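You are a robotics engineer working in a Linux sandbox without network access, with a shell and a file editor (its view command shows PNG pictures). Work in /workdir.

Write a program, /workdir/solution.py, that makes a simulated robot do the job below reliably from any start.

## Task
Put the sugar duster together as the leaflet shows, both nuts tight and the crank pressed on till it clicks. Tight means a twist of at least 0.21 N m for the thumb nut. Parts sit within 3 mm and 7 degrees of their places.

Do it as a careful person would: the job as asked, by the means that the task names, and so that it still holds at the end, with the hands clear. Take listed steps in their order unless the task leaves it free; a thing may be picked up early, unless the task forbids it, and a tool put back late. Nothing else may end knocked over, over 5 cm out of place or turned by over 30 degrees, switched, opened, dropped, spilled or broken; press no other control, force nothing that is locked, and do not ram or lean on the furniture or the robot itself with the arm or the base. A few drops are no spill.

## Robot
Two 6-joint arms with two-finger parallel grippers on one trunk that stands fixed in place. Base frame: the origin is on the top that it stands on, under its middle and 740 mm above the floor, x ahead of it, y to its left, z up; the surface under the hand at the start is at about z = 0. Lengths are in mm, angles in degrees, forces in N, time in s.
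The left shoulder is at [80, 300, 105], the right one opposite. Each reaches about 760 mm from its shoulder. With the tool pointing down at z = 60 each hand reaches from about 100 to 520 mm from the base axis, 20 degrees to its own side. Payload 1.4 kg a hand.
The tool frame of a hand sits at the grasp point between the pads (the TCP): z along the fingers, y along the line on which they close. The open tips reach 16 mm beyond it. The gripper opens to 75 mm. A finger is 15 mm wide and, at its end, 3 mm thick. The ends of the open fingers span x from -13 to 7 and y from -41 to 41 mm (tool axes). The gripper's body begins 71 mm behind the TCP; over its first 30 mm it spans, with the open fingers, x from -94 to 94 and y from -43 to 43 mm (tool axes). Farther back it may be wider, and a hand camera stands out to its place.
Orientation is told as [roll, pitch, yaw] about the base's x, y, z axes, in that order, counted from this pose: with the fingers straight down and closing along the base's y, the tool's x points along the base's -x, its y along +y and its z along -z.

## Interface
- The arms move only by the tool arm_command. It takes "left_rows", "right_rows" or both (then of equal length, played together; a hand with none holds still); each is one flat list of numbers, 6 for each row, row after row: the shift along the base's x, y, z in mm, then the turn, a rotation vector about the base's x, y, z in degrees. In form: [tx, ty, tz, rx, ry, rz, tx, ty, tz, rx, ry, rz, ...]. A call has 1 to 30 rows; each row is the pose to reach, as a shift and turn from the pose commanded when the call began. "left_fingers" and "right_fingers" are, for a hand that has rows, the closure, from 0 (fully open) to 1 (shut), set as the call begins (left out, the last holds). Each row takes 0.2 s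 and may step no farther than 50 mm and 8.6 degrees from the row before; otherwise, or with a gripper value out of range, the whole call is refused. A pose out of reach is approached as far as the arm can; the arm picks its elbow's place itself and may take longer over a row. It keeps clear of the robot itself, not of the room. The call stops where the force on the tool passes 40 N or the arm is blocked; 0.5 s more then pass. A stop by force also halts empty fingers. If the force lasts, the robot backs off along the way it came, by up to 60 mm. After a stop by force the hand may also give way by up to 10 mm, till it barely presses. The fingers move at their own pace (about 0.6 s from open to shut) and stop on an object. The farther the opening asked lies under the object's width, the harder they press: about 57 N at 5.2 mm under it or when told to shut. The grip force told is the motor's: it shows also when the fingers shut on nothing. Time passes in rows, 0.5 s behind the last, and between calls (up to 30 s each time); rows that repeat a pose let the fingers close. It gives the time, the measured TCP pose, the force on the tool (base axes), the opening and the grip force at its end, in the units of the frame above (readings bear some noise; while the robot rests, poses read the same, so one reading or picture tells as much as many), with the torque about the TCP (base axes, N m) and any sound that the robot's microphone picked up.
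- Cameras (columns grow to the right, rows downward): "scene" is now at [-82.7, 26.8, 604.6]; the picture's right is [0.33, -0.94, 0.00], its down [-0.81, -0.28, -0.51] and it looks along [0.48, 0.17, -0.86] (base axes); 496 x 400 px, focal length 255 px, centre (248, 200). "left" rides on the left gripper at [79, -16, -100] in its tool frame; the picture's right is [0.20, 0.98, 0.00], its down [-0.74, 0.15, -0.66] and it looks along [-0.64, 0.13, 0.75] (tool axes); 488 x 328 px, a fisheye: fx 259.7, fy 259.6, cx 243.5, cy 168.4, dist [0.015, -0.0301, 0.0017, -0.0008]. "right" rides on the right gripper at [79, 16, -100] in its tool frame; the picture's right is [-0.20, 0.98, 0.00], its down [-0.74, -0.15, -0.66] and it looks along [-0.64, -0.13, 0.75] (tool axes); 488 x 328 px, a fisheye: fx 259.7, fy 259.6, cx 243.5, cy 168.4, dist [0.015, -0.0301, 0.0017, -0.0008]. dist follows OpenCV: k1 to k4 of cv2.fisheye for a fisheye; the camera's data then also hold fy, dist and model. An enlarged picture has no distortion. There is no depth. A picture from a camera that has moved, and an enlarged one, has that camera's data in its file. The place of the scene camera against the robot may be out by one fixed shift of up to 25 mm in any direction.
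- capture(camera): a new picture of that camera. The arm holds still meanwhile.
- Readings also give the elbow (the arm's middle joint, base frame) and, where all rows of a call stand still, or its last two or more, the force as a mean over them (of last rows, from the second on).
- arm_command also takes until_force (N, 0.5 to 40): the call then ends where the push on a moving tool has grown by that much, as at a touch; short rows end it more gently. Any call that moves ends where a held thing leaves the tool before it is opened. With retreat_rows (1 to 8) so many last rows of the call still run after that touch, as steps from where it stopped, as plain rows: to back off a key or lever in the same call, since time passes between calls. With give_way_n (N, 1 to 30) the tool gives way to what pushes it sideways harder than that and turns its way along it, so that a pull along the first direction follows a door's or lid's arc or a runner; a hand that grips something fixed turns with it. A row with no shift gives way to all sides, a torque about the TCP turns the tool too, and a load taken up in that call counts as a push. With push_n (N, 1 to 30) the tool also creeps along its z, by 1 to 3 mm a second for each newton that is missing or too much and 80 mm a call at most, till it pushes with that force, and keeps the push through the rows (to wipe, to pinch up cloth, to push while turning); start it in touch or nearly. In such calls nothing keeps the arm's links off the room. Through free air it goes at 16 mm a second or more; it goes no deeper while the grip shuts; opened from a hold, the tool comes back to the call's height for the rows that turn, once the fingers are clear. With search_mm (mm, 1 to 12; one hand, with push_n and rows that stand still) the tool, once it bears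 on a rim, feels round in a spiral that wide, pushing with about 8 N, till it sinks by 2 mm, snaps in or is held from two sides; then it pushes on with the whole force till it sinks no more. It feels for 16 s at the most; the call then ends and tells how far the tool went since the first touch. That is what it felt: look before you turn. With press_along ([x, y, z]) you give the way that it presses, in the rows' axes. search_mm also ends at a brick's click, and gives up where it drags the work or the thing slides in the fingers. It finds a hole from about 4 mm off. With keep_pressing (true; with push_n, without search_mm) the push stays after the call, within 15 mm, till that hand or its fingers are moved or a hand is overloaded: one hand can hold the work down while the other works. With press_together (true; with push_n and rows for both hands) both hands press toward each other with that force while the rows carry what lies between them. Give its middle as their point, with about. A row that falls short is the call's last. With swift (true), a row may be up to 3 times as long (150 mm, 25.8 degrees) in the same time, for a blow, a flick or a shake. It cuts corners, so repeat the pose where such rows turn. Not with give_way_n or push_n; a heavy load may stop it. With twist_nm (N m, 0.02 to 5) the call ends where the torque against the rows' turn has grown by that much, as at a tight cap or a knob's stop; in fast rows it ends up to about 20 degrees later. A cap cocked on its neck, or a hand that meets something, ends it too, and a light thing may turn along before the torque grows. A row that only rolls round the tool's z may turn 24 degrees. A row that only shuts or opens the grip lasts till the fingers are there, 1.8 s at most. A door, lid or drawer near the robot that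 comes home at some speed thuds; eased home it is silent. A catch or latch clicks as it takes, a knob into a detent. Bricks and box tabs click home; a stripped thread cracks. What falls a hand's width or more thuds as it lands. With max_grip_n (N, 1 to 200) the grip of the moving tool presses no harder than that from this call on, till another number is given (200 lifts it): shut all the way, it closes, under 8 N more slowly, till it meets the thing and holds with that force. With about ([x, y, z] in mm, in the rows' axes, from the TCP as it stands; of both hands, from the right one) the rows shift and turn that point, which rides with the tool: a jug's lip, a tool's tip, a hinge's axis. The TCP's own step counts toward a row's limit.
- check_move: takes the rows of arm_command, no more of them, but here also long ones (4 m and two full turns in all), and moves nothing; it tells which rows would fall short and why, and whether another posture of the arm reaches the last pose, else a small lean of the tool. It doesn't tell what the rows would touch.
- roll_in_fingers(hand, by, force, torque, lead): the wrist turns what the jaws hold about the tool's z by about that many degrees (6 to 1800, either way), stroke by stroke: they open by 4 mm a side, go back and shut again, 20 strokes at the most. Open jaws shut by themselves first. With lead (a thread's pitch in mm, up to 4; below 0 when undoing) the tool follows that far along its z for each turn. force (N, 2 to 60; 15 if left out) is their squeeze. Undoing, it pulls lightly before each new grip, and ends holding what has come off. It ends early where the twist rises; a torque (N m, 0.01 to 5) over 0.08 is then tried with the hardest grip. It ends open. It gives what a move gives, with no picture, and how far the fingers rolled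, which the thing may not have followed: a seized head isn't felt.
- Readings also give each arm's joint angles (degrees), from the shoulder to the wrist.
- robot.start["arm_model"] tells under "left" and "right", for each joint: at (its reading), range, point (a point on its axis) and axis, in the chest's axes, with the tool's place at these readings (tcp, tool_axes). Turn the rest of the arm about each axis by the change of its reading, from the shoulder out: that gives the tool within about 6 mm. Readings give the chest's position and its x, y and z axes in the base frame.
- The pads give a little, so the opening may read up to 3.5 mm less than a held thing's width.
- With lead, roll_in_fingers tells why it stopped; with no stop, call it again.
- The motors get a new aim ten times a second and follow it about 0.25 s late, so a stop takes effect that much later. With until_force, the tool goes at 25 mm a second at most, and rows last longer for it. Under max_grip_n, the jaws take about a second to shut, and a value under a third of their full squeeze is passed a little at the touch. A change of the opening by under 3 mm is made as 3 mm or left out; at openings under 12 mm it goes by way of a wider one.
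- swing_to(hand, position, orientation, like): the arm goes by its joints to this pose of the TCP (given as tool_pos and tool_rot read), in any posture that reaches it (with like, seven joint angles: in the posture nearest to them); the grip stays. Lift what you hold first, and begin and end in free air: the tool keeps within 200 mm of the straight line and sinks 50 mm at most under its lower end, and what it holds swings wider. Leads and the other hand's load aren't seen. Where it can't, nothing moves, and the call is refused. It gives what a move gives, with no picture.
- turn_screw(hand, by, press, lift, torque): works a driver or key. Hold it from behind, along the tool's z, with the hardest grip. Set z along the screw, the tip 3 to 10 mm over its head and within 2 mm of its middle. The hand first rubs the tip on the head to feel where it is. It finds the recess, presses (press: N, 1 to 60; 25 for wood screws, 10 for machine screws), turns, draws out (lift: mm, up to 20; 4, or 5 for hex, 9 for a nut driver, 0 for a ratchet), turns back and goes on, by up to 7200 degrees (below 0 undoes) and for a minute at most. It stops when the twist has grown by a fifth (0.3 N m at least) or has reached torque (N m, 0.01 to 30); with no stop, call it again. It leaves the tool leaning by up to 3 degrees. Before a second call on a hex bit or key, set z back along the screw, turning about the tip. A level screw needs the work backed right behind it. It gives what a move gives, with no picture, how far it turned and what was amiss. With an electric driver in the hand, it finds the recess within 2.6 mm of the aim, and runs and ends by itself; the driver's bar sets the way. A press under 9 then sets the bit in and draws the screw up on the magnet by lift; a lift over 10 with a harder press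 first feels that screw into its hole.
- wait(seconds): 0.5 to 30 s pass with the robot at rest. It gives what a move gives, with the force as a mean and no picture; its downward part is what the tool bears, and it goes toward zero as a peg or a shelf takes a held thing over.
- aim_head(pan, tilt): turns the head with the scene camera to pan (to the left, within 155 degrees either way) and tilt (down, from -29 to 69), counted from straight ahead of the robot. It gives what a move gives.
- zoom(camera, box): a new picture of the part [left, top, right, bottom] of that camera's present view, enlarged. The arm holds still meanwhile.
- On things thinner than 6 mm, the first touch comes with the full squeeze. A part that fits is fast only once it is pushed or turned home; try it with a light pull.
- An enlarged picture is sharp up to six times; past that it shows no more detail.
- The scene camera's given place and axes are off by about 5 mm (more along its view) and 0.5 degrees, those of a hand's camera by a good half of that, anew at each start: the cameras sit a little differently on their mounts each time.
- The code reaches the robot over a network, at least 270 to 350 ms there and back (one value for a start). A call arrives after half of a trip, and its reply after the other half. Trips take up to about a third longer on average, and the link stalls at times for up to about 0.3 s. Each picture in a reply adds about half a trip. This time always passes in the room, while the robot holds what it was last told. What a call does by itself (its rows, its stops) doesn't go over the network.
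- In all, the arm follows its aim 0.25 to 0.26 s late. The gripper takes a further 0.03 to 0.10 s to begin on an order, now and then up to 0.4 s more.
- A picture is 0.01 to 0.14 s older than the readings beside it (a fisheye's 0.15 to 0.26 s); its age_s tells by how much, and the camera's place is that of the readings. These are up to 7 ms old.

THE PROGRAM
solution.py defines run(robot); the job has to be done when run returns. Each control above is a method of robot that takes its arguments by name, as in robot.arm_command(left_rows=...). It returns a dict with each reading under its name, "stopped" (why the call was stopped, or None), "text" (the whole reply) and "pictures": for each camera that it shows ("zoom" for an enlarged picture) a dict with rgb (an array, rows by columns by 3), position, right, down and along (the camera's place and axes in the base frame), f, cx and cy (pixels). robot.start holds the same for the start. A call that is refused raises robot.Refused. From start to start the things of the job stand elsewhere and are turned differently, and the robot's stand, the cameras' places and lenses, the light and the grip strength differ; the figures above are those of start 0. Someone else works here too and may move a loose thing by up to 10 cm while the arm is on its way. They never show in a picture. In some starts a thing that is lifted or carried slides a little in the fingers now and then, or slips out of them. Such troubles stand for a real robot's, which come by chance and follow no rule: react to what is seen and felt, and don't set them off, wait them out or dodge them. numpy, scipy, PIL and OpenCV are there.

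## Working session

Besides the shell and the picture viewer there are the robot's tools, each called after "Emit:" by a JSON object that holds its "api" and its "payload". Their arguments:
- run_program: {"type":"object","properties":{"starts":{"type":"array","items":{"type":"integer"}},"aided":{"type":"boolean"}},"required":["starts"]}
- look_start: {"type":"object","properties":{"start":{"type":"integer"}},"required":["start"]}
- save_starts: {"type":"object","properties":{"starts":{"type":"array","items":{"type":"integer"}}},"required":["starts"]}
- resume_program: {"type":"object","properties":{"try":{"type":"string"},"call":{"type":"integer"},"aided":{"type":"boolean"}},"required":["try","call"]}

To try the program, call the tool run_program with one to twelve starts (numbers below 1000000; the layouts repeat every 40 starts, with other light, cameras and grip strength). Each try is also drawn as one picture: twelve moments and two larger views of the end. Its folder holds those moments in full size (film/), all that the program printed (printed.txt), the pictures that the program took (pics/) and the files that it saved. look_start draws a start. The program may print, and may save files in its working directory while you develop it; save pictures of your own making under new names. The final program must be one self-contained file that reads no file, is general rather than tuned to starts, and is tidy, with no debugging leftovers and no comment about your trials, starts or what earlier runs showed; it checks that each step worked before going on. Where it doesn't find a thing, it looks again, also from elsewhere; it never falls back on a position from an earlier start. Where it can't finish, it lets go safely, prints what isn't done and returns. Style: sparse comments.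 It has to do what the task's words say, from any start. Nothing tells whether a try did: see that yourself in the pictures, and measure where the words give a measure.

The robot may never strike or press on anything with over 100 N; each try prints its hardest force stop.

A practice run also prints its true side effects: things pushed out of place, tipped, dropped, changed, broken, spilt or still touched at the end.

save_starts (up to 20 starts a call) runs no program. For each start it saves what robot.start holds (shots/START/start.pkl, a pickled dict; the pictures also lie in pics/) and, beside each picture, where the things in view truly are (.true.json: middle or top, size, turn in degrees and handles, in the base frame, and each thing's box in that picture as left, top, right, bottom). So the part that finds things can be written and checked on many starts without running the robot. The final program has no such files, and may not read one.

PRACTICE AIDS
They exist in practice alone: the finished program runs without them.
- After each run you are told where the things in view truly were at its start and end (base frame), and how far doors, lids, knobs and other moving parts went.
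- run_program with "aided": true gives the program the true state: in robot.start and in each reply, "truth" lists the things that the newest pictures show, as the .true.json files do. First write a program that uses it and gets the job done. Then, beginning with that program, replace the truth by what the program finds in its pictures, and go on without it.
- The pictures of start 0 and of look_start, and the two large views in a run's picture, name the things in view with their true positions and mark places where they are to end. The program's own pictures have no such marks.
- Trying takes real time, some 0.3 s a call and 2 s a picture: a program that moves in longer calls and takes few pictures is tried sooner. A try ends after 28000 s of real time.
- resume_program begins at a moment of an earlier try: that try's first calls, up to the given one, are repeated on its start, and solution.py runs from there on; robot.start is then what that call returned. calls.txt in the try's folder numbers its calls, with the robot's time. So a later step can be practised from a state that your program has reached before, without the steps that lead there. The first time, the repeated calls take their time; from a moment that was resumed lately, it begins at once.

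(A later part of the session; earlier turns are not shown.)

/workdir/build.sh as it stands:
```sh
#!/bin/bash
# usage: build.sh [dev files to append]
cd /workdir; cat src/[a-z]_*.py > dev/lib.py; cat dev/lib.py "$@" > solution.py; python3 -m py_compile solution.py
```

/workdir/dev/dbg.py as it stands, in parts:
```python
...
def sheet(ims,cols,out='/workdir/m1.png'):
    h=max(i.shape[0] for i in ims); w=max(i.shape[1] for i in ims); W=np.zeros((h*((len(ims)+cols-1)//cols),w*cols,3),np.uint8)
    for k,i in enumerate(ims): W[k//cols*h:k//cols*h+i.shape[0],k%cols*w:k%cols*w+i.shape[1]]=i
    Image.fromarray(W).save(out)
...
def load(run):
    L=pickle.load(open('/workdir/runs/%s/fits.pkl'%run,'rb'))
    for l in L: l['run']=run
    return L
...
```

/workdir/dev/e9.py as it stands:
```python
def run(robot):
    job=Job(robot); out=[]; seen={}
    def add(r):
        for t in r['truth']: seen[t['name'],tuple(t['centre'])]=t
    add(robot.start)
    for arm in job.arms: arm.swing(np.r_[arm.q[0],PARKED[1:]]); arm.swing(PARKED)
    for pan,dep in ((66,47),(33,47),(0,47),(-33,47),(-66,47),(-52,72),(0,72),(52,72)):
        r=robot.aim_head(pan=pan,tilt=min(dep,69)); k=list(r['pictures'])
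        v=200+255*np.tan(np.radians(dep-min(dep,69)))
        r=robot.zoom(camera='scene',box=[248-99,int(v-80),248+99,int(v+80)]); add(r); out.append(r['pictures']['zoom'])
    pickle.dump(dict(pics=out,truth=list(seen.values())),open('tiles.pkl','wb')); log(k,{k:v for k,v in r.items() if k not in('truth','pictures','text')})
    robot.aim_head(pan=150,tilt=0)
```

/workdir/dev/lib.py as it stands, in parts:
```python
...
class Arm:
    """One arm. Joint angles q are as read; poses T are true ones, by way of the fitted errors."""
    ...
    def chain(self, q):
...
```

Emit:
{"api": "run_program", "payload": {"starts": [0,2,3,4,5,6,7,10,12,13,15,18], "aided": true}}

```text
start 0: the program crashed; ended at 0 s after 1 calls; force stops 0; side effects: none; picture: runs/014_start0/film.png
truly, at the start (base frame, mm): duster base middle [325.0, 182.0, 22.0], turned -82.0 degrees; catch pan middle [281.0, 547.0, 16.0], turned -149.0 degrees; wire grid middle [448.0, 550.0, 17.0], turned -90.0 degrees; hopper bridge middle [488.0, -110.0, 17.0], turned -90.0 degrees; square column middle [495.0, 445.0, 66.0], turned -90.0 degrees; spout collar middle [293.0, -40.0, 19.0], turned -40.0 degrees; hopper tube middle [85.0, -72.0, 26.0], turned -3.0 degrees; sieve cup middle [269.0, -206.0, 32.0], turned 77.0 degrees; stirring paddle middle [370.0, -36.0, 49.0], turned 116.0 degrees; hopper lid middle [346.0, -198.0, 12.0], turned -6.0 degrees; shaft bush middle [421.0, -219.0, 14.0], turned 152.0 degrees; thumb nut middle [339.0, 362.0, 11.0], turned -135.0 degrees; thumb nut middle [396.0, 409.0, 11.0], turned 28.0 degrees; crank handle middle [410.0, -109.0, 19.0], turned -90.0 degrees; hopper tray middle [370.0, -110.0, 7.0], turned -90.0 degrees; pan tray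 middle [370.0, 490.0, 12.0], turned -90.0 degrees
truly, at the end (base frame, mm): duster base middle [325.0, 182.0, 22.0], turned -82.0 degrees; catch pan middle [281.0, 547.0, 16.0], turned -149.0 degrees; wire grid middle [448.0, 550.0, 17.0], turned -90.0 degrees; hopper bridge middle [488.0, -110.0, 17.0], turned -90.0 degrees; square column middle [495.0, 445.0, 66.0], turned -90.0 degrees; spout collar middle [293.0, -40.0, 19.0], turned -40.0 degrees; hopper tube middle [85.0, -72.0, 26.0], turned -3.0 degrees; sieve cup middle [269.0, -206.0, 32.0], turned 77.0 degrees; stirring paddle middle [370.0, -36.0, 49.0], turned 116.0 degrees; hopper lid middle [346.0, -198.0, 12.0], turned -6.0 degrees; shaft bush middle [421.0, -219.0, 14.0], turned 152.0 degrees; thumb nut middle [339.0, 362.0, 11.0], turned -135.0 degrees; thumb nut middle [396.0, 409.0, 11.0], turned 28.0 degrees; crank handle middle [410.0, -109.0, 19.0], turned -90.0 degrees; hopper tray middle [370.0, -110.0, 7.0], turned -90.0 degrees; pan tray middle [370.0, 490.0, 12.0], turned -90.0 degrees
Traceback (most recent call last):
  File "solution.py", line 1156, in run
    for arm in job.arms: arm.swing(np.r_[arm.q[0],PARKED[1:]]); arm.swing(PARKED)
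                         ~~~~~~~~~^^^^^^^^^^^^^^^^^^^^^^^^^^^^
  File "solution.py", line 577, in swing
    self.note(self.robot.swing_to(hand=self.hand, position=T[:3, 3].tolist(), orientation=angles.tolist(),
              ~~~~~~~~~~~~~~~~~~~^^^^^^^^^^^^^^^^^^^^^^^^^^^^^^^^^^^^^^^^^^^^^^^^^^^^^^^^^^^^^^^^^^^^^^^^^
Refused: it found no way there; nothing moved

start 2: the program crashed; ended at 0 s after 1 calls; force stops 0; side effects: none; picture: runs/014_start2/film.png
truly, at the start (base frame, mm): duster base middle [321.0, 183.0, 22.0], turned -102.0 degrees; catch pan middle [276.0, 547.0, 16.0], turned 33.0 degrees; wire grid middle [448.0, 550.0, 17.0], turned -90.0 degrees; hopper bridge middle [488.0, -110.0, 17.0], turned -90.0 degrees; square column middle [495.0, 445.0, 66.0], turned -90.0 degrees; spout collar middle [258.0, -25.0, 19.0], turned -90.0 degrees; hopper tube middle [241.0, -156.0, 30.0], turned 93.0 degrees; sieve cup middle [161.0, -74.0, 28.0], turned 77.0 degrees; stirring paddle middle [419.0, -53.0, 49.0], turned 19.0 degrees; hopper lid middle [335.0, -110.0, 12.0], turned -90.0 degrees; shaft bush middle [360.0, -181.0, 14.0], turned 28.0 degrees; thumb nut middle [327.0, 387.0, 11.0], turned -143.0 degrees; thumb nut middle [426.0, 409.0, 11.0], turned 29.0 degrees; crank handle middle [416.0, -184.0, 19.0], turned -54.0 degrees; hopper tray middle [370.0, -110.0, 7.0], turned -90.0 degrees; pan tray middle [370.0, 490.0, 12.0], turned -90.0 degrees
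truly, at the end (base frame, mm): duster base middle [321.0, 183.0, 22.0], turned -102.0 degrees; catch pan middle [276.0, 547.0, 16.0], turned 33.0 degrees; wire grid middle [448.0, 550.0, 17.0], turned -90.0 degrees; hopper bridge middle [488.0, -110.0, 17.0], turned -90.0 degrees; square column middle [495.0, 445.0, 66.0], turned -90.0 degrees; spout collar middle [258.0, -25.0, 19.0], turned -90.0 degrees; hopper tube middle [241.0, -156.0, 30.0], turned 93.0 degrees; sieve cup middle [161.0, -74.0, 28.0], turned 77.0 degrees; stirring paddle middle [419.0, -53.0, 49.0], turned 19.0 degrees; hopper lid middle [335.0, -110.0, 12.0], turned -90.0 degrees; shaft bush middle [360.0, -181.0, 14.0], turned 28.0 degrees; thumb nut middle [327.0, 387.0, 11.0], turned -143.0 degrees; thumb nut middle [426.0, 409.0, 11.0], turned 29.0 degrees; crank handle middle [416.0, -184.0, 19.0], turned -54.0 degrees; hopper tray middle [370.0, -110.0, 7.0], turned -90.0 degrees; pan tray middle [370.0, 490.0, 12.0], turned -90.0 degrees
Traceback (most recent call last):
  File "solution.py", line 1156, in run
    for arm in job.arms: arm.swing(np.r_[arm.q[0],PARKED[1:]]); arm.swing(PARKED)
                         ~~~~~~~~~^^^^^^^^^^^^^^^^^^^^^^^^^^^^
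  File "solution.py", line 577, in swing
    self.note(self.robot.swing_to(hand=self.hand, position=T[:3, 3].tolist(), orientation=angles.tolist(),
              ~~~~~~~~~~~~~~~~~~~^^^^^^^^^^^^^^^^^^^^^^^^^^^^^^^^^^^^^^^^^^^^^^^^^^^^^^^^^^^^^^^^^^^^^^^^^
Refused: it found no way there; nothing moved

start 3: the program crashed; ended at 0 s after 1 calls; force stops 0; side effects: none; picture: runs/014_start3/film.png
truly, at the start (base frame, mm): duster base middle [353.0, 97.0, 22.0], turned -89.0 degrees; bearing ring middle [170.0, 285.0, 5.0], turned 141.0 degrees; catch pan middle [300.0, 431.0, 16.0], turned -101.0 degrees; wire grid middle [453.0, 451.0, 17.0], turned -89.0 degrees; hopper bridge middle [488.0, -210.0, 17.0], turned -90.0 degrees; square column middle [501.0, 346.0, 66.0], turned -89.0 degrees; square column middle [502.0, 291.0, 66.0], turned -89.0 degrees; spout collar middle [304.0, -379.0, 15.0], turned 44.0 degrees; hopper tube middle [177.0, -322.0, 26.0], turned -166.0 degrees; sieve cup middle [103.0, -130.0, 28.0], turned 90.0 degrees; stirring paddle middle [352.0, -97.0, 49.0], turned -84.0 degrees; hopper lid middle [333.0, -198.0, 12.0], turned 81.0 degrees; shaft bush middle [425.0, -279.0, 14.0], turned -70.0 degrees; thumb nut middle [332.0, 320.0, 11.0], turned -89.0 degrees; thumb nut middle [445.0, 362.0, 11.0], turned -179.0 degrees; crank handle middle [407.0, -156.0, 19.0], turned -71.0 degrees
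truly, at the end (base frame, mm): duster base middle [353.0, 97.0, 22.0], turned -89.0 degrees; bearing ring middle [170.0, 285.0, 5.0], turned 141.0 degrees; catch pan middle [300.0, 431.0, 16.0], turned -101.0 degrees; wire grid middle [453.0, 451.0, 17.0], turned -89.0 degrees; hopper bridge middle [488.0, -210.0, 17.0], turned -90.0 degrees; square column middle [501.0, 346.0, 66.0], turned -89.0 degrees; square column middle [502.0, 291.0, 66.0], turned -89.0 degrees; spout collar middle [304.0, -379.0, 15.0], turned 44.0 degrees; hopper tube middle [177.0, -322.0, 26.0], turned -166.0 degrees; sieve cup middle [103.0, -130.0, 28.0], turned 90.0 degrees; stirring paddle middle [352.0, -97.0, 49.0], turned -84.0 degrees; hopper lid middle [333.0, -198.0, 12.0], turned 81.0 degrees; shaft bush middle [425.0, -279.0, 14.0], turned -70.0 degrees; thumb nut middle [332.0, 320.0, 11.0], turned -89.0 degrees; thumb nut middle [445.0, 362.0, 11.0], turned -179.0 degrees; crank handle middle [407.0, -156.0, 19.0], turned -71.0 degrees
Traceback (most recent call last):
  File "solution.py", line 1156, in run
    for arm in job.arms: arm.swing(np.r_[arm.q[0],PARKED[1:]]); arm.swing(PARKED)
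                         ~~~~~~~~~^^^^^^^^^^^^^^^^^^^^^^^^^^^^
  File "solution.py", line 577, in swing
    self.note(self.robot.swing_to(hand=self.hand, position=T[:3, 3].tolist(), orientation=angles.tolist(),
              ~~~~~~~~~~~~~~~~~~~^^^^^^^^^^^^^^^^^^^^^^^^^^^^^^^^^^^^^^^^^^^^^^^^^^^^^^^^^^^^^^^^^^^^^^^^^
Refused: it found no way there; nothing moved

start 4: the program crashed; ended at 0 s after 1 calls; force stops 0; side effects: none; picture: runs/014_start4/film.png
truly, at the start (base frame, mm): duster base middle [373.0, -40.0, 22.0], turned 175.0 degrees; bearing ring middle [138.0, 154.0, 5.0], turned 18.0 degrees; catch pan middle [292.0, 350.0, 16.0], turned -90.0 degrees; wire grid middle [448.0, 350.0, 17.0], turned -90.0 degrees; hopper bridge middle [488.0, -310.0, 17.0], turned -90.0 degrees; square column middle [495.0, 245.0, 66.0], turned -90.0 degrees; square column middle [495.0, 190.0, 66.0], turned -90.0 degrees; spout collar middle [258.0, -225.0, 19.0], turned -90.0 degrees; hopper tube middle [136.0, -415.0, 26.0], turned 136.0 degrees; sieve cup middle [146.0, -227.0, 28.0], turned -177.0 degrees; stirring paddle middle [333.0, -207.0, 49.0], turned 31.0 degrees; hopper lid middle [317.0, -399.0, 12.0], turned -100.0 degrees; shaft bush middle [321.0, -460.0, 10.0], turned 85.0 degrees; thumb nut middle [349.0, 194.0, 11.0], turned -113.0 degrees; thumb nut middle [411.0, 230.0, 11.0], turned -41.0 degrees; crank handle middle [405.0, -409.0, 19.0], turned -44.0 degrees
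truly, at the end (base frame, mm): duster base middle [373.0, -40.0, 22.0], turned 175.0 degrees; bearing ring middle [138.0, 154.0, 5.0], turned 18.0 degrees; catch pan middle [292.0, 350.0, 16.0], turned -90.0 degrees; wire grid middle [448.0, 350.0, 17.0], turned -90.0 degrees; hopper bridge middle [488.0, -310.0, 17.0], turned -90.0 degrees; square column middle [495.0, 245.0, 66.0], turned -90.0 degrees; square column middle [495.0, 190.0, 66.0], turned -90.0 degrees; spout collar middle [258.0, -225.0, 19.0], turned -90.0 degrees; hopper tube middle [136.0, -415.0, 26.0], turned 136.0 degrees; sieve cup middle [146.0, -227.0, 28.0], turned -177.0 degrees; stirring paddle middle [333.0, -207.0, 49.0], turned 31.0 degrees; hopper lid middle [317.0, -399.0, 12.0], turned -100.0 degrees; shaft bush middle [321.0, -460.0, 10.0], turned 85.0 degrees; thumb nut middle [349.0, 194.0, 11.0], turned -113.0 degrees; thumb nut middle [411.0, 230.0, 11.0], turned -41.0 degrees; crank handle middle [405.0, -409.0, 19.0], turned -44.0 degrees
Traceback (most recent call last):
  File "solution.py", line 1156, in run
    for arm in job.arms: arm.swing(np.r_[arm.q[0],PARKED[1:]]); arm.swing(PARKED)
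                         ~~~~~~~~~^^^^^^^^^^^^^^^^^^^^^^^^^^^^
  File "solution.py", line 577, in swing
    self.note(self.robot.swing_to(hand=self.hand, position=T[:3, 3].tolist(), orientation=angles.tolist(),
              ~~~~~~~~~~~~~~~~~~~^^^^^^^^^^^^^^^^^^^^^^^^^^^^^^^^^^^^^^^^^^^^^^^^^^^^^^^^^^^^^^^^^^^^^^^^^
Refused: it found no way there; nothing moved

start 5: the program crashed; ended at 0 s after 1 calls; force stops 0; side effects: none; picture: runs/014_start5/film.png
truly, at the start (base frame, mm): duster base middle [374.0, -134.0, 22.0], turned -51.0 degrees; bearing ring middle [94.0, -71.0, 5.0], turned -149.0 degrees; catch pan middle [100.0, 100.0, 16.0], turned -45.0 degrees; wire grid middle [211.0, 211.0, 17.0], turned -45.0 degrees; hopper bridge middle [706.0, -228.0, 17.0], turned -45.0 degrees; square column middle [318.0, 170.0, 66.0], turned -45.0 degrees; square column middle [357.0, 131.0, 66.0], turned -45.0 degrees; hopper tube middle [642.0, -518.0, 26.0], turned 122.0 degrees; sieve cup middle [437.0, -438.0, 28.0], turned 134.0 degrees; stirring paddle middle [695.0, -366.0, 49.0], turned -53.0 degrees; hopper lid middle [598.0, -336.0, 12.0], turned -45.0 degrees; shaft bush middle [505.0, -279.0, 14.0], turned 136.0 degrees; thumb nut middle [216.0, 32.0, 11.0], turned -45.0 degrees; thumb nut middle [252.0, 60.0, 11.0], turned 91.0 degrees; crank handle middle [545.0, -257.0, 19.0], turned 127.0 degrees; napkin middle [553.0, 94.0, 21.0], its own corners [[658.0, 141.0, 1.0], [551.0, 179.0, 1.0], [520.0, 170.0, 1.0], [519.0, -53.0, 1.0]], 25% lying open
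truly, at the end (base frame, mm): duster base middle [374.0, -134.0, 22.0], turned -51.0 degrees; bearing ring middle [94.0, -71.0, 5.0], turned -149.0 degrees; catch pan middle [100.0, 100.0, 16.0], turned -45.0 degrees; wire grid middle [211.0, 211.0, 17.0], turned -45.0 degrees; hopper bridge middle [706.0, -228.0, 17.0], turned -45.0 degrees; square column middle [318.0, 170.0, 66.0], turned -45.0 degrees; square column middle [357.0, 131.0, 66.0], turned -45.0 degrees; hopper tube middle [642.0, -518.0, 26.0], turned 122.0 degrees; sieve cup middle [437.0, -438.0, 28.0], turned 134.0 degrees; stirring paddle middle [695.0, -366.0, 49.0], turned -53.0 degrees; hopper lid middle [598.0, -336.0, 12.0], turned -45.0 degrees; shaft bush middle [505.0, -279.0, 14.0], turned 136.0 degrees; thumb nut middle [216.0, 32.0, 11.0], turned -45.0 degrees; thumb nut middle [252.0, 60.0, 11.0], turned 91.0 degrees; crank handle middle [545.0, -257.0, 19.0], turned 127.0 degrees; napkin middle [553.0, 94.0, 21.0], its own corners [[658.0, 141.0, 1.0], [551.0, 179.0, 1.0], [520.0, 170.0, 1.0], [519.0, -53.0, 1.0]], 25% lying open
Traceback (most recent call last):
  File "solution.py", line 1156, in run
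    for arm in job.arms: arm.swing(np.r_[arm.q[0],PARKED[1:]]); arm.swing(PARKED)
                         ~~~~~~~~~^^^^^^^^^^^^^^^^^^^^^^^^^^^^
  File "solution.py", line 577, in swing
    self.note(self.robot.swing_to(hand=self.hand, position=T[:3, 3].tolist(), orientation=angles.tolist(),
              ~~~~~~~~~~~~~~~~~~~^^^^^^^^^^^^^^^^^^^^^^^^^^^^^^^^^^^^^^^^^^^^^^^^^^^^^^^^^^^^^^^^^^^^^^^^^
Refused: it found no way there; nothing moved

start 6: the program crashed; ended at 0 s after 1 calls; force stops 0; side effects: none; picture: runs/014_start6/film.png
truly, at the start (base frame, mm): duster base middle [376.0, -213.0, 22.0], turned -108.0 degrees; bearing ring middle [174.0, 55.0, 5.0], turned -154.0 degrees; catch pan middle [292.0, 150.0, 16.0], turned -90.0 degrees; wire grid middle [448.0, 150.0, 17.0], turned -90.0 degrees; hopper bridge middle [488.0, -510.0, 17.0], turned -90.0 degrees; square column middle [495.0, 45.0, 66.0], turned -90.0 degrees; square column middle [495.0, -10.0, 66.0], turned -90.0 degrees; spout collar middle [257.0, -555.0, 19.0], turned -15.0 degrees; hopper tube middle [97.0, -495.0, 26.0], turned -143.0 degrees; sieve cup middle [107.0, -634.0, 28.0], turned 103.0 degrees; stirring paddle middle [419.0, -465.0, 49.0], turned -119.0 degrees; hopper lid middle [335.0, -510.0, 12.0], turned -90.0 degrees; shaft bush middle [323.0, -577.0, 14.0], turned 127.0 degrees; thumb nut middle [341.0, 8.0, 11.0], turned -9.0 degrees; thumb nut middle [434.0, 46.0, 11.0], turned 148.0 degrees; crank handle middle [412.0, -548.0, 19.0], turned 133.0 degrees
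truly, at the end (base frame, mm): duster base middle [376.0, -213.0, 22.0], turned -108.0 degrees; bearing ring middle [174.0, 55.0, 5.0], turned -154.0 degrees; catch pan middle [292.0, 150.0, 16.0], turned -90.0 degrees; wire grid middle [448.0, 150.0, 17.0], turned -90.0 degrees; hopper bridge middle [488.0, -510.0, 17.0], turned -90.0 degrees; square column middle [495.0, 45.0, 66.0], turned -90.0 degrees; square column middle [495.0, -10.0, 66.0], turned -90.0 degrees; spout collar middle [257.0, -555.0, 19.0], turned -15.0 degrees; hopper tube middle [97.0, -495.0, 26.0], turned -143.0 degrees; sieve cup middle [107.0, -634.0, 28.0], turned 103.0 degrees; stirring paddle middle [419.0, -465.0, 49.0], turned -119.0 degrees; hopper lid middle [335.0, -510.0, 12.0], turned -90.0 degrees; shaft bush middle [323.0, -577.0, 14.0], turned 127.0 degrees; thumb nut middle [341.0, 8.0, 11.0], turned -9.0 degrees; thumb nut middle [434.0, 46.0, 11.0], turned 148.0 degrees; crank handle middle [412.0, -548.0, 19.0], turned 133.0 degrees
Traceback (most recent call last):
  File "solution.py", line 1156, in run
    for arm in job.arms: arm.swing(np.r_[arm.q[0],PARKED[1:]]); arm.swing(PARKED)
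                         ~~~~~~~~~^^^^^^^^^^^^^^^^^^^^^^^^^^^^
  File "solution.py", line 577, in swing
    self.note(self.robot.swing_to(hand=self.hand, position=T[:3, 3].tolist(), orientation=angles.tolist(),
              ~~~~~~~~~~~~~~~~~~~^^^^^^^^^^^^^^^^^^^^^^^^^^^^^^^^^^^^^^^^^^^^^^^^^^^^^^^^^^^^^^^^^^^^^^^^^
Refused: it found no way there; nothing moved

start 7: the program crashed; ended at 0 s after 1 calls; force stops 0; side effects: none; picture: runs/014_start7/film.png
truly, at the start (base frame, mm): duster base middle [390.0, 173.0, 22.0], turned 178.0 degrees; bearing ring middle [300.0, 391.0, 9.0], turned 132.0 degrees; catch pan middle [283.0, 529.0, 16.0], turned -86.0 degrees; wire grid middle [439.0, 539.0, 17.0], turned -86.0 degrees; hopper bridge middle [488.0, -110.0, 17.0], turned -90.0 degrees; square column middle [492.0, 437.0, 66.0], turned -86.0 degrees; spout collar middle [236.0, -52.0, 19.0], turned -3.0 degrees; hopper tube middle [114.0, -92.0, 26.0], turned 178.0 degrees; sieve cup middle [132.0, -176.0, 28.0], turned -23.0 degrees; stirring paddle middle [335.0, -25.0, 49.0], turned -90.0 degrees; hopper lid middle [335.0, -110.0, 12.0], turned -90.0 degrees; shaft bush middle [295.0, 14.0, 14.0], turned -83.0 degrees; thumb nut middle [361.0, 353.0, 11.0], turned -63.0 degrees; thumb nut middle [402.0, 441.0, 11.0], turned -70.0 degrees; crank handle middle [395.0, -108.0, 19.0], turned 72.0 degrees; pan tray middle [364.0, 474.0, 12.0], turned -86.0 degrees
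truly, at the end (base frame, mm): duster base middle [390.0, 173.0, 22.0], turned 178.0 degrees; bearing ring middle [300.0, 391.0, 9.0], turned 132.0 degrees; catch pan middle [283.0, 529.0, 16.0], turned -86.0 degrees; wire grid middle [439.0, 539.0, 17.0], turned -86.0 degrees; hopper bridge middle [488.0, -110.0, 17.0], turned -90.0 degrees; square column middle [492.0, 437.0, 66.0], turned -86.0 degrees; spout collar middle [236.0, -52.0, 19.0], turned -3.0 degrees; hopper tube middle [114.0, -92.0, 26.0], turned 178.0 degrees; sieve cup middle [132.0, -176.0, 28.0], turned -23.0 degrees; stirring paddle middle [335.0, -25.0, 49.0], turned -90.0 degrees; hopper lid middle [335.0, -110.0, 12.0], turned -90.0 degrees; shaft bush middle [295.0, 14.0, 14.0], turned -83.0 degrees; thumb nut middle [361.0, 353.0, 11.0], turned -63.0 degrees; thumb nut middle [402.0, 441.0, 11.0], turned -70.0 degrees; crank handle middle [395.0, -108.0, 19.0], turned 72.0 degrees; pan tray middle [364.0, 474.0, 12.0], turned -86.0 degrees
Traceback (most recent call last):
  File "solution.py", line 1156, in run
    for arm in job.arms: arm.swing(np.r_[arm.q[0],PARKED[1:]]); arm.swing(PARKED)
                         ~~~~~~~~~^^^^^^^^^^^^^^^^^^^^^^^^^^^^
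  File "solution.py", line 577, in swing
    self.note(self.robot.swing_to(hand=self.hand, position=T[:3, 3].tolist(), orientation=angles.tolist(),
              ~~~~~~~~~~~~~~~~~~~^^^^^^^^^^^^^^^^^^^^^^^^^^^^^^^^^^^^^^^^^^^^^^^^^^^^^^^^^^^^^^^^^^^^^^^^^
Refused: it found no way there; nothing moved

start 10: the program crashed; ended at 0 s after 1 calls; force stops 0; side effects: none; picture: runs/014_start10/film.png
truly, at the start (base frame, mm): duster base middle [380.0, 93.0, 22.0], turned -139.0 degrees; bearing ring middle [169.0, 368.0, 5.0], turned -75.0 degrees; catch pan middle [292.0, 450.0, 16.0], turned -90.0 degrees; wire grid middle [448.0, 450.0, 17.0], turned -90.0 degrees; hopper bridge middle [488.0, -210.0, 17.0], turned -90.0 degrees; square column middle [495.0, 345.0, 66.0], turned -90.0 degrees; square column middle [495.0, 290.0, 66.0], turned -90.0 degrees; spout collar middle [258.0, -125.0, 19.0], turned -90.0 degrees; hopper tube middle [93.0, -136.0, 26.0], turned -134.0 degrees; sieve cup middle [234.0, -303.0, 32.0], turned 58.0 degrees; stirring paddle middle [362.0, -123.0, 49.0], turned -144.0 degrees; hopper lid middle [326.0, -205.0, 12.0], turned -117.0 degrees; shaft bush middle [424.0, -144.0, 14.0], turned -39.0 degrees; thumb nut middle [347.0, 295.0, 11.0], turned -87.0 degrees; thumb nut middle [455.0, 350.0, 11.0], turned -26.0 degrees; crank handle middle [404.0, -242.0, 19.0], turned 115.0 degrees
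truly, at the end (base frame, mm): duster base middle [380.0, 93.0, 22.0], turned -139.0 degrees; bearing ring middle [169.0, 368.0, 5.0], turned -75.0 degrees; catch pan middle [292.0, 450.0, 16.0], turned -90.0 degrees; wire grid middle [448.0, 450.0, 17.0], turned -90.0 degrees; hopper bridge middle [488.0, -210.0, 17.0], turned -90.0 degrees; square column middle [495.0, 345.0, 66.0], turned -90.0 degrees; square column middle [495.0, 290.0, 66.0], turned -90.0 degrees; spout collar middle [258.0, -125.0, 19.0], turned -90.0 degrees; hopper tube middle [93.0, -136.0, 26.0], turned -134.0 degrees; sieve cup middle [234.0, -303.0, 32.0], turned 58.0 degrees; stirring paddle middle [362.0, -123.0, 49.0], turned -144.0 degrees; hopper lid middle [326.0, -205.0, 12.0], turned -117.0 degrees; shaft bush middle [424.0, -144.0, 14.0], turned -39.0 degrees; thumb nut middle [347.0, 295.0, 11.0], turned -87.0 degrees; thumb nut middle [455.0, 350.0, 11.0], turned -26.0 degrees; crank handle middle [404.0, -242.0, 19.0], turned 115.0 degrees
Traceback (most recent call last):
  File "solution.py", line 1156, in run
    for arm in job.arms: arm.swing(np.r_[arm.q[0],PARKED[1:]]); arm.swing(PARKED)
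                         ~~~~~~~~~^^^^^^^^^^^^^^^^^^^^^^^^^^^^
  File "solution.py", line 577, in swing
    self.note(self.robot.swing_to(hand=self.hand, position=T[:3, 3].tolist(), orientation=angles.tolist(),
              ~~~~~~~~~~~~~~~~~~~^^^^^^^^^^^^^^^^^^^^^^^^^^^^^^^^^^^^^^^^^^^^^^^^^^^^^^^^^^^^^^^^^^^^^^^^^
Refused: it found no way there; nothing moved

start 12: the program crashed; ended at 0 s after 1 calls; force stops 0; side effects: none; picture: runs/014_start12/film.png
truly, at the start (base frame, mm): duster base middle [395.0, -209.0, 22.0], turned 156.0 degrees; bearing ring middle [263.0, 39.0, 9.0], turned -16.0 degrees; catch pan middle [267.0, 173.0, 16.0], turned 156.0 degrees; wire grid middle [423.0, 155.0, 17.0], turned -91.0 degrees; hopper bridge middle [488.0, -510.0, 17.0], turned -90.0 degrees; square column middle [468.0, 49.0, 66.0], turned -91.0 degrees; square column middle [467.0, -6.0, 66.0], turned -91.0 degrees; spout collar middle [150.0, -429.0, 15.0], turned 152.0 degrees; hopper tube middle [76.0, -552.0, 26.0], turned -20.0 degrees; sieve cup middle [257.0, -547.0, 32.0], turned 4.0 degrees; stirring paddle middle [367.0, -398.0, 49.0], turned 73.0 degrees; hopper lid middle [335.0, -510.0, 12.0], turned -90.0 degrees; shaft bush middle [430.0, -614.0, 14.0], turned -82.0 degrees; thumb nut middle [349.0, -15.0, 11.0], turned -57.0 degrees; thumb nut middle [344.0, 53.0, 11.0], turned 99.0 degrees; crank handle middle [410.0, -509.0, 19.0], turned -90.0 degrees
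truly, at the end (base frame, mm): duster base middle [395.0, -209.0, 22.0], turned 156.0 degrees; bearing ring middle [263.0, 39.0, 9.0], turned -16.0 degrees; catch pan middle [267.0, 173.0, 16.0], turned 156.0 degrees; wire grid middle [423.0, 155.0, 17.0], turned -91.0 degrees; hopper bridge middle [488.0, -510.0, 17.0], turned -90.0 degrees; square column middle [468.0, 49.0, 66.0], turned -91.0 degrees; square column middle [467.0, -6.0, 66.0], turned -91.0 degrees; spout collar middle [150.0, -429.0, 15.0], turned 152.0 degrees; hopper tube middle [76.0, -552.0, 26.0], turned -20.0 degrees; sieve cup middle [257.0, -547.0, 32.0], turned 4.0 degrees; stirring paddle middle [367.0, -398.0, 49.0], turned 73.0 degrees; hopper lid middle [335.0, -510.0, 12.0], turned -90.0 degrees; shaft bush middle [430.0, -614.0, 14.0], turned -82.0 degrees; thumb nut middle [349.0, -15.0, 11.0], turned -57.0 degrees; thumb nut middle [344.0, 53.0, 11.0], turned 99.0 degrees; crank handle middle [410.0, -509.0, 19.0], turned -90.0 degrees
Traceback (most recent call last):
  File "solution.py", line 1156, in run
    for arm in job.arms: arm.swing(np.r_[arm.q[0],PARKED[1:]]); arm.swing(PARKED)
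                         ~~~~~~~~~^^^^^^^^^^^^^^^^^^^^^^^^^^^^
  File "solution.py", line 577, in swing
    self.note(self.robot.swing_to(hand=self.hand, position=T[:3, 3].tolist(), orientation=angles.tolist(),
              ~~~~~~~~~~~~~~~~~~~^^^^^^^^^^^^^^^^^^^^^^^^^^^^^^^^^^^^^^^^^^^^^^^^^^^^^^^^^^^^^^^^^^^^^^^^^
Refused: it found no way there; nothing moved

start 13: the program crashed; ended at 0 s after 1 calls; force stops 0; side effects: none; picture: runs/014_start13/film.png
truly, at the start (base frame, mm): duster base middle [286.0, 144.0, 22.0], turned -93.0 degrees; bearing ring middle [118.0, 425.0, 5.0], turned -96.0 degrees; catch pan middle [246.0, 500.0, 16.0], turned -86.0 degrees; wire grid middle [402.0, 510.0, 17.0], turned -86.0 degrees; hopper bridge middle [438.0, -160.0, 17.0], turned -90.0 degrees; square column middle [456.0, 408.0, 66.0], turned -86.0 degrees; square column middle [459.0, 353.0, 66.0], turned -86.0 degrees; spout collar middle [29.0, -111.0, 15.0], turned -76.0 degrees; hopper tube middle [121.0, -129.0, 26.0], turned 172.0 degrees; sieve cup middle [223.0, -320.0, 28.0], turned -38.0 degrees; stirring paddle middle [318.0, -47.0, 49.0], turned -29.0 degrees; hopper lid middle [285.0, -160.0, 12.0], turned -90.0 degrees; shaft bush middle [319.0, -235.0, 14.0], turned 24.0 degrees; thumb nut middle [320.0, 387.0, 11.0], turned -152.0 degrees; thumb nut middle [388.0, 402.0, 11.0], turned 103.0 degrees; crank handle middle [371.0, -171.0, 19.0], turned 115.0 degrees
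truly, at the end (base frame, mm): duster base middle [286.0, 144.0, 22.0], turned -93.0 degrees; bearing ring middle [118.0, 425.0, 5.0], turned -96.0 degrees; catch pan middle [246.0, 500.0, 16.0], turned -86.0 degrees; wire grid middle [402.0, 510.0, 17.0], turned -86.0 degrees; hopper bridge middle [438.0, -160.0, 17.0], turned -90.0 degrees; square column middle [456.0, 408.0, 66.0], turned -86.0 degrees; square column middle [459.0, 353.0, 66.0], turned -86.0 degrees; spout collar middle [29.0, -111.0, 15.0], turned -76.0 degrees; hopper tube middle [121.0, -129.0, 26.0], turned 172.0 degrees; sieve cup middle [223.0, -320.0, 28.0], turned -38.0 degrees; stirring paddle middle [318.0, -47.0, 49.0], turned -29.0 degrees; hopper lid middle [285.0, -160.0, 12.0], turned -90.0 degrees; shaft bush middle [319.0, -235.0, 14.0], turned 24.0 degrees; thumb nut middle [320.0, 387.0, 11.0], turned -152.0 degrees; thumb nut middle [388.0, 402.0, 11.0], turned 103.0 degrees; crank handle middle [371.0, -171.0, 19.0], turned 115.0 degrees
Traceback (most recent call last):
  File "solution.py", line 1156, in run
    for arm in job.arms: arm.swing(np.r_[arm.q[0],PARKED[1:]]); arm.swing(PARKED)
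                         ~~~~~~~~~^^^^^^^^^^^^^^^^^^^^^^^^^^^^
  File "solution.py", line 577, in swing
    self.note(self.robot.swing_to(hand=self.hand, position=T[:3, 3].tolist(), orientation=angles.tolist(),
              ~~~~~~~~~~~~~~~~~~~^^^^^^^^^^^^^^^^^^^^^^^^^^^^^^^^^^^^^^^^^^^^^^^^^^^^^^^^^^^^^^^^^^^^^^^^^
Refused: it found no way there; nothing moved

start 15: the program crashed; ended at 0 s after 1 calls; force stops 0; side effects: none; picture: runs/014_start15/film.png
truly, at the start (base frame, mm): duster base middle [346.0, -217.0, 22.0], turned 176.0 degrees; bearing ring middle [127.0, -2.0, 5.0], turned -29.0 degrees; catch pan middle [242.0, 100.0, 16.0], turned -90.0 degrees; wire grid middle [398.0, 100.0, 17.0], turned -90.0 degrees; hopper bridge middle [438.0, -560.0, 17.0], turned -90.0 degrees; square column middle [445.0, -5.0, 66.0], turned -90.0 degrees; square column middle [445.0, -60.0, 66.0], turned -90.0 degrees; spout collar middle [215.0, -515.0, 19.0], turned 71.0 degrees; hopper tube middle [43.0, -673.0, 26.0], turned 134.0 degrees; sieve cup middle [47.0, -520.0, 28.0], turned -148.0 degrees; stirring paddle middle [363.0, -492.0, 49.0], turned 92.0 degrees; hopper lid middle [282.0, -638.0, 12.0], turned 145.0 degrees; shaft bush middle [288.0, -709.0, 10.0], turned -105.0 degrees; thumb nut middle [281.0, -11.0, 11.0], turned -139.0 degrees; thumb nut middle [295.0, -63.0, 11.0], turned -43.0 degrees; crank handle middle [360.0, -559.0, 19.0], turned -90.0 degrees
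truly, at the end (base frame, mm): duster base middle [346.0, -217.0, 22.0], turned 176.0 degrees; bearing ring middle [127.0, -2.0, 5.0], turned -29.0 degrees; catch pan middle [242.0, 100.0, 16.0], turned -90.0 degrees; wire grid middle [398.0, 100.0, 17.0], turned -90.0 degrees; hopper bridge middle [438.0, -560.0, 17.0], turned -90.0 degrees; square column middle [445.0, -5.0, 66.0], turned -90.0 degrees; square column middle [445.0, -60.0, 66.0], turned -90.0 degrees; spout collar middle [215.0, -515.0, 19.0], turned 71.0 degrees; hopper tube middle [43.0, -673.0, 26.0], turned 134.0 degrees; sieve cup middle [47.0, -520.0, 28.0], turned -148.0 degrees; stirring paddle middle [363.0, -492.0, 49.0], turned 92.0 degrees; hopper lid middle [282.0, -638.0, 12.0], turned 145.0 degrees; shaft bush middle [288.0, -709.0, 10.0], turned -105.0 degrees; thumb nut middle [281.0, -11.0, 11.0], turned -139.0 degrees; thumb nut middle [295.0, -63.0, 11.0], turned -43.0 degrees; crank handle middle [360.0, -559.0, 19.0], turned -90.0 degrees
Traceback (most recent call last):
  File "solution.py", line 1156, in run
    for arm in job.arms: arm.swing(np.r_[arm.q[0],PARKED[1:]]); arm.swing(PARKED)
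                         ~~~~~~~~~^^^^^^^^^^^^^^^^^^^^^^^^^^^^
  File "solution.py", line 577, in swing
    self.note(self.robot.swing_to(hand=self.hand, position=T[:3, 3].tolist(), orientation=angles.tolist(),
              ~~~~~~~~~~~~~~~~~~~^^^^^^^^^^^^^^^^^^^^^^^^^^^^^^^^^^^^^^^^^^^^^^^^^^^^^^^^^^^^^^^^^^^^^^^^^
Refused: it found no way there; nothing moved

start 18: the program crashed; ended at 0 s after 1 calls; force stops 0; side effects: none; picture: runs/014_start18/film.png
truly, at the start (base frame, mm): duster base middle [373.0, 187.0, 22.0], turned -148.0 degrees; bearing ring middle [123.0, 414.0, 5.0], turned -168.0 degrees; catch pan middle [292.0, 550.0, 16.0], turned -90.0 degrees; wire grid middle [448.0, 550.0, 17.0], turned -90.0 degrees; hopper bridge middle [488.0, -110.0, 17.0], turned -90.0 degrees; square column middle [495.0, 445.0, 66.0], turned -90.0 degrees; square column middle [495.0, 390.0, 66.0], turned -90.0 degrees; spout collar middle [258.0, -25.0, 19.0], turned -90.0 degrees; hopper tube middle [258.0, -110.0, 30.0], turned -90.0 degrees; sieve cup middle [127.0, -98.0, 28.0], turned 174.0 degrees; stirring paddle middle [400.0, -39.0, 49.0], turned -77.0 degrees; hopper lid middle [335.0, -110.0, 12.0], turned -90.0 degrees; shaft bush middle [324.0, -230.0, 14.0], turned 179.0 degrees; thumb nut middle [342.0, 400.0, 11.0], turned -169.0 degrees; thumb nut middle [343.0, 449.0, 11.0], turned -89.0 degrees; crank handle middle [323.0, -20.0, 19.0], turned -66.0 degrees
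truly, at the end (base frame, mm): duster base middle [373.0, 187.0, 22.0], turned -148.0 degrees; bearing ring middle [123.0, 414.0, 5.0], turned -168.0 degrees; catch pan middle [292.0, 550.0, 16.0], turned -90.0 degrees; wire grid middle [448.0, 550.0, 17.0], turned -90.0 degrees; hopper bridge middle [488.0, -110.0, 17.0], turned -90.0 degrees; square column middle [495.0, 445.0, 66.0], turned -90.0 degrees; square column middle [495.0, 390.0, 66.0], turned -90.0 degrees; spout collar middle [258.0, -25.0, 19.0], turned -90.0 degrees; hopper tube middle [258.0, -110.0, 30.0], turned -90.0 degrees; sieve cup middle [127.0, -98.0, 28.0], turned 174.0 degrees; stirring paddle middle [400.0, -39.0, 49.0], turned -77.0 degrees; hopper lid middle [335.0, -110.0, 12.0], turned -90.0 degrees; shaft bush middle [324.0, -230.0, 14.0], turned 179.0 degrees; thumb nut middle [342.0, 400.0, 11.0], turned -169.0 degrees; thumb nut middle [343.0, 449.0, 11.0], turned -89.0 degrees; crank handle middle [323.0, -20.0, 19.0], turned -66.0 degrees
Traceback (most recent call last):
  File "solution.py", line 1156, in run
    for arm in job.arms: arm.swing(np.r_[arm.q[0],PARKED[1:]]); arm.swing(PARKED)
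                         ~~~~~~~~~^^^^^^^^^^^^^^^^^^^^^^^^^^^^
  File "solution.py", line 577, in swing
    self.note(self.robot.swing_to(hand=self.hand, position=T[:3, 3].tolist(), orientation=angles.tolist(),
              ~~~~~~~~~~~~~~~~~~~^^^^^^^^^^^^^^^^^^^^^^^^^^^^^^^^^^^^^^^^^^^^^^^^^^^^^^^^^^^^^^^^^^^^^^^^^
Refused: it found no way there; nothing moved
```

```bash
cd /workdir
python3 - <<'EOF'
import pickle,sys,numpy as np
sys.path.insert(0,'/workdir/dev'); from lib import *
np.set_printoptions(precision=1,suppress=True,linewidth=170)
class R: pass
for n in (0,5,6,9,10,12,13,15,17,18):
    r=R(); r.start=pickle.load(open('/workdir/shots/%d/start.pkl'%n,'rb'))
    A=[Arm(r,h) for h in('left','right')]
    print(n,A[0].q,A[1].q,(np.delete(r.start['left_joint angles'],2)-A[0].q).round(2), np.array(r.start['pictures']['scene']['position']), r.start['head pan, tilt'])
a=A[0]
for q2 in (-40,-50,-58): print(a.chain(np.array([-25,q2,100,70,90,0.]))[0][:3,3],a.chain(np.array([-25,q2,100,70,90,0.]))[1][2])
EOF
sed -i 's/    for arm in job.arms: arm.swing.*/    for arm in job.arms: arm.follow(route(arm,PARKED,job.things())[0],learn=False)/' dev/e9.py dev/drv.py; ./build.sh dev/drv.py dev/e9.py
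```

```text
0 [ 0.6 25.4 73.6 81.5 89.4  0.8] [ 0.5 26.  72.1 82.8 89.3  0.7] [ 0.1 -0.1  0.2 -0.1  0.   0.1] [-82.7  26.8 604.6] [19.1, 59.4]
5 [11.9 24.9 76.6 79.  89.3 11.6] [ 0.5 26.  73.4 81.6 89.5  0.9] [-0.  -0.   0.1 -0.   0.  -0. ] [-79.   -4.4 604. ] [-3.1, 59.9]
6 [ 0.5 25.2 76.1 79.3 89.4  0.7] [-62.5  22.3  79.6  78.2  90.5 -61.4] [ 0.1 -0.1 -0.  -0.   0.   0.1] [-86.9 -35.7 604.3] [-26.1, 59.7]
9 [-52.1   3.4 101.6  75.6  90.6 -51.2] [ 0.5 25.8 73.8 81.7 89.4  0.7] [ 0.   0.   0.  -0.   0.  -0.1] [-74.3  24.8 612. ] [16.2, 54.5]
10 [-38.9   6.2 101.6  72.7  90.7 -38.1] [ 0.6 25.8 73.7 81.6 89.6  0.7] [-0.   0.  -0.  -0.  -0.1 -0. ] [-73.   14.1 610.9] [9.2, 55.2]
12 [ 0.5 25.1 76.4 79.1 89.5  0.8] [-62.4  22.3  79.7  78.1  90.6 -61.4] [-0.1 -0.   0.   0.   0.  -0.1] [-85.2 -29.3 603.2] [-21.4, 60.4]
13 [-43.3   5.3 101.7  73.5  90.6 -42.5] [ 0.4 26.  73.5 81.8 89.4  0.7] [-0.1 -0.   0.  -0.  -0.  -0.1] [-83.2  12.8 601.2] [9.5, 61.9]
15 [ 0.4 25.3 75.8 79.7 89.3  0.8] [ 0.5 25.9 73.7 81.7 89.4  0.7] [-0.  -0.1  0.1  0.   0.  -0. ] [-85.  -40.9 608.1] [-28.6, 57.1]
17 [ 0.4 25.4 76.  79.1 89.5  0.9] [-62.5  22.4  79.5  78.2  90.5 -61.6] [-0.  -0.   0.1 -0.1  0.  -0. ] [-73.1 -40.6 620. ] [-25.0, 49.6]
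18 [-52.8   3.2 101.7  75.7  90.5 -52. ] [ 0.4 25.9 73.5 81.8 89.3  0.6] [-0. -0. -0.  0. -0. -0.] [-76.5  32.9 612.6] [21.5, 54.1]
[230.6 379.5 293.5] [-75.7 236.7 307.2]
[198.6 364.6 319.9] [-105.2  223.   274.7]
[170.3 351.4 336.3] [-124.8  213.8  244.9]
```

Emit:
{"api": "run_program", "payload": {"starts": [0], "aided": true}}

```text
start 0: the program ran to its end; ended at 32 s after 19 calls; force stops 0; side effects: none; picture: runs/015_start0/film.png
truly, at the start (base frame, mm): duster base middle [325.0, 182.0, 22.0], turned -82.0 degrees; catch pan middle [281.0, 547.0, 16.0], turned -149.0 degrees; wire grid middle [448.0, 550.0, 17.0], turned -90.0 degrees; hopper bridge middle [488.0, -110.0, 17.0], turned -90.0 degrees; square column middle [495.0, 445.0, 66.0], turned -90.0 degrees; spout collar middle [293.0, -40.0, 19.0], turned -40.0 degrees; hopper tube middle [85.0, -72.0, 26.0], turned -3.0 degrees; sieve cup middle [269.0, -206.0, 32.0], turned 77.0 degrees; stirring paddle middle [370.0, -36.0, 49.0], turned 116.0 degrees; hopper lid middle [346.0, -198.0, 12.0], turned -6.0 degrees; shaft bush middle [421.0, -219.0, 14.0], turned 152.0 degrees; thumb nut middle [339.0, 362.0, 11.0], turned -135.0 degrees; thumb nut middle [396.0, 409.0, 11.0], turned 28.0 degrees; crank handle middle [410.0, -109.0, 19.0], turned -90.0 degrees; hopper tray middle [370.0, -110.0, 7.0], turned -90.0 degrees; pan tray middle [370.0, 490.0, 12.0], turned -90.0 degrees
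truly, at the end (base frame, mm): duster base middle [325.0, 182.0, 22.0], turned -82.0 degrees; catch pan middle [281.0, 547.0, 16.0], turned -149.0 degrees; wire grid middle [448.0, 550.0, 17.0], turned -90.0 degrees; hopper bridge middle [488.0, -110.0, 17.0], turned -90.0 degrees; square column middle [495.0, 445.0, 66.0], turned -90.0 degrees; hopper tube middle [85.0, -72.0, 26.0], turned -3.0 degrees; stirring paddle middle [370.0, -36.0, 49.0], turned 116.0 degrees; thumb nut middle [339.0, 362.0, 11.0], turned -135.0 degrees; thumb nut middle [396.0, 409.0, 11.0], turned 28.0 degrees; crank handle middle [410.0, -109.0, 19.0], turned -90.0 degrees; pan tray middle [370.0, 490.0, 12.0], turned -90.0 degrees
```

```bash
cd /workdir && cat runs/015_start0/log.txt | cut -c1-900; python3 - <<'EOF'
import pickle,sys,numpy as np
sys.path.insert(0,'/workdir/dev'); from dbg import *
d=pickle.load(open('runs/015_start0/tiles.pkl','rb'))
for p in d['pics']: print({k:np.round(v,2) for k,v in p.items() if k in('position','along','f','cx','cy')})
sheet([np.asarray(p['rgb']) for p in d['pics']],4)
print([ (t['name'],t['centre']) for t in d['truth'] if 'ring' in t['name'] or 'tray' in t['name']])
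EOF
```

```text
[] {'stopped': None, '2.50 times; it has an f, cx and cy of its own': ''}
{'position': array([-119.5,   90.6,  624.5]), 'along': array([ 0.28,  0.62, -0.73]), 'f': np.float64(637.6), 'cx': np.float64(248.0), 'cy': np.float64(200.0)}
{'position': array([-76.7,  54. , 624.5]), 'along': array([ 0.57,  0.37, -0.73]), 'f': np.float64(637.6), 'cx': np.float64(248.0), 'cy': np.float64(200.0)}
{'position': array([-60.7,   0.2, 624.5]), 'along': array([ 0.68,  0.  , -0.73]), 'f': np.float64(637.6), 'cx': np.float64(248.0), 'cy': np.float64(200.0)}
{'position': array([-76.8, -54.2, 624.5]), 'along': array([ 0.57, -0.37, -0.73]), 'f': np.float64(637.6), 'cx': np.float64(248.0), 'cy': np.float64(200.0)}
{'position': array([-119.6,  -90.7,  624.5]), 'along': array([ 0.28, -0.62, -0.73]), 'f': np.float64(637.6), 'cx': np.float64(248.0), 'cy': np.float64(200.0)}
{'position': array([-119.2,  -52.3,  592.6]), 'along': array([ 0.22, -0.29, -0.93]), 'f': np.float64(637.6), 'cx': np.float64(248.0), 'cy': np.float64(167.5)}
{'position': array([-93.6,  -0.2, 592.6]), 'along': array([ 0.36, -0.  , -0.93]), 'f': np.float64(637.6), 'cx': np.float64(248.0), 'cy': np.float64(167.5)}
{'position': array([-119.1,   52.3,  592.7]), 'along': array([ 0.22,  0.29, -0.93]), 'f': np.float64(637.6), 'cx': np.float64(248.0), 'cy': np.float64(167.5)}
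[('stirring paddle', [370.0, -36.0, 49.0]), ('hopper tray', [370.0, -110.0, 7.0]), ('pan tray', [370.0, 490.0, 12.0]), ('bearing ring', [132.0, 396.0, 5.0])]
```

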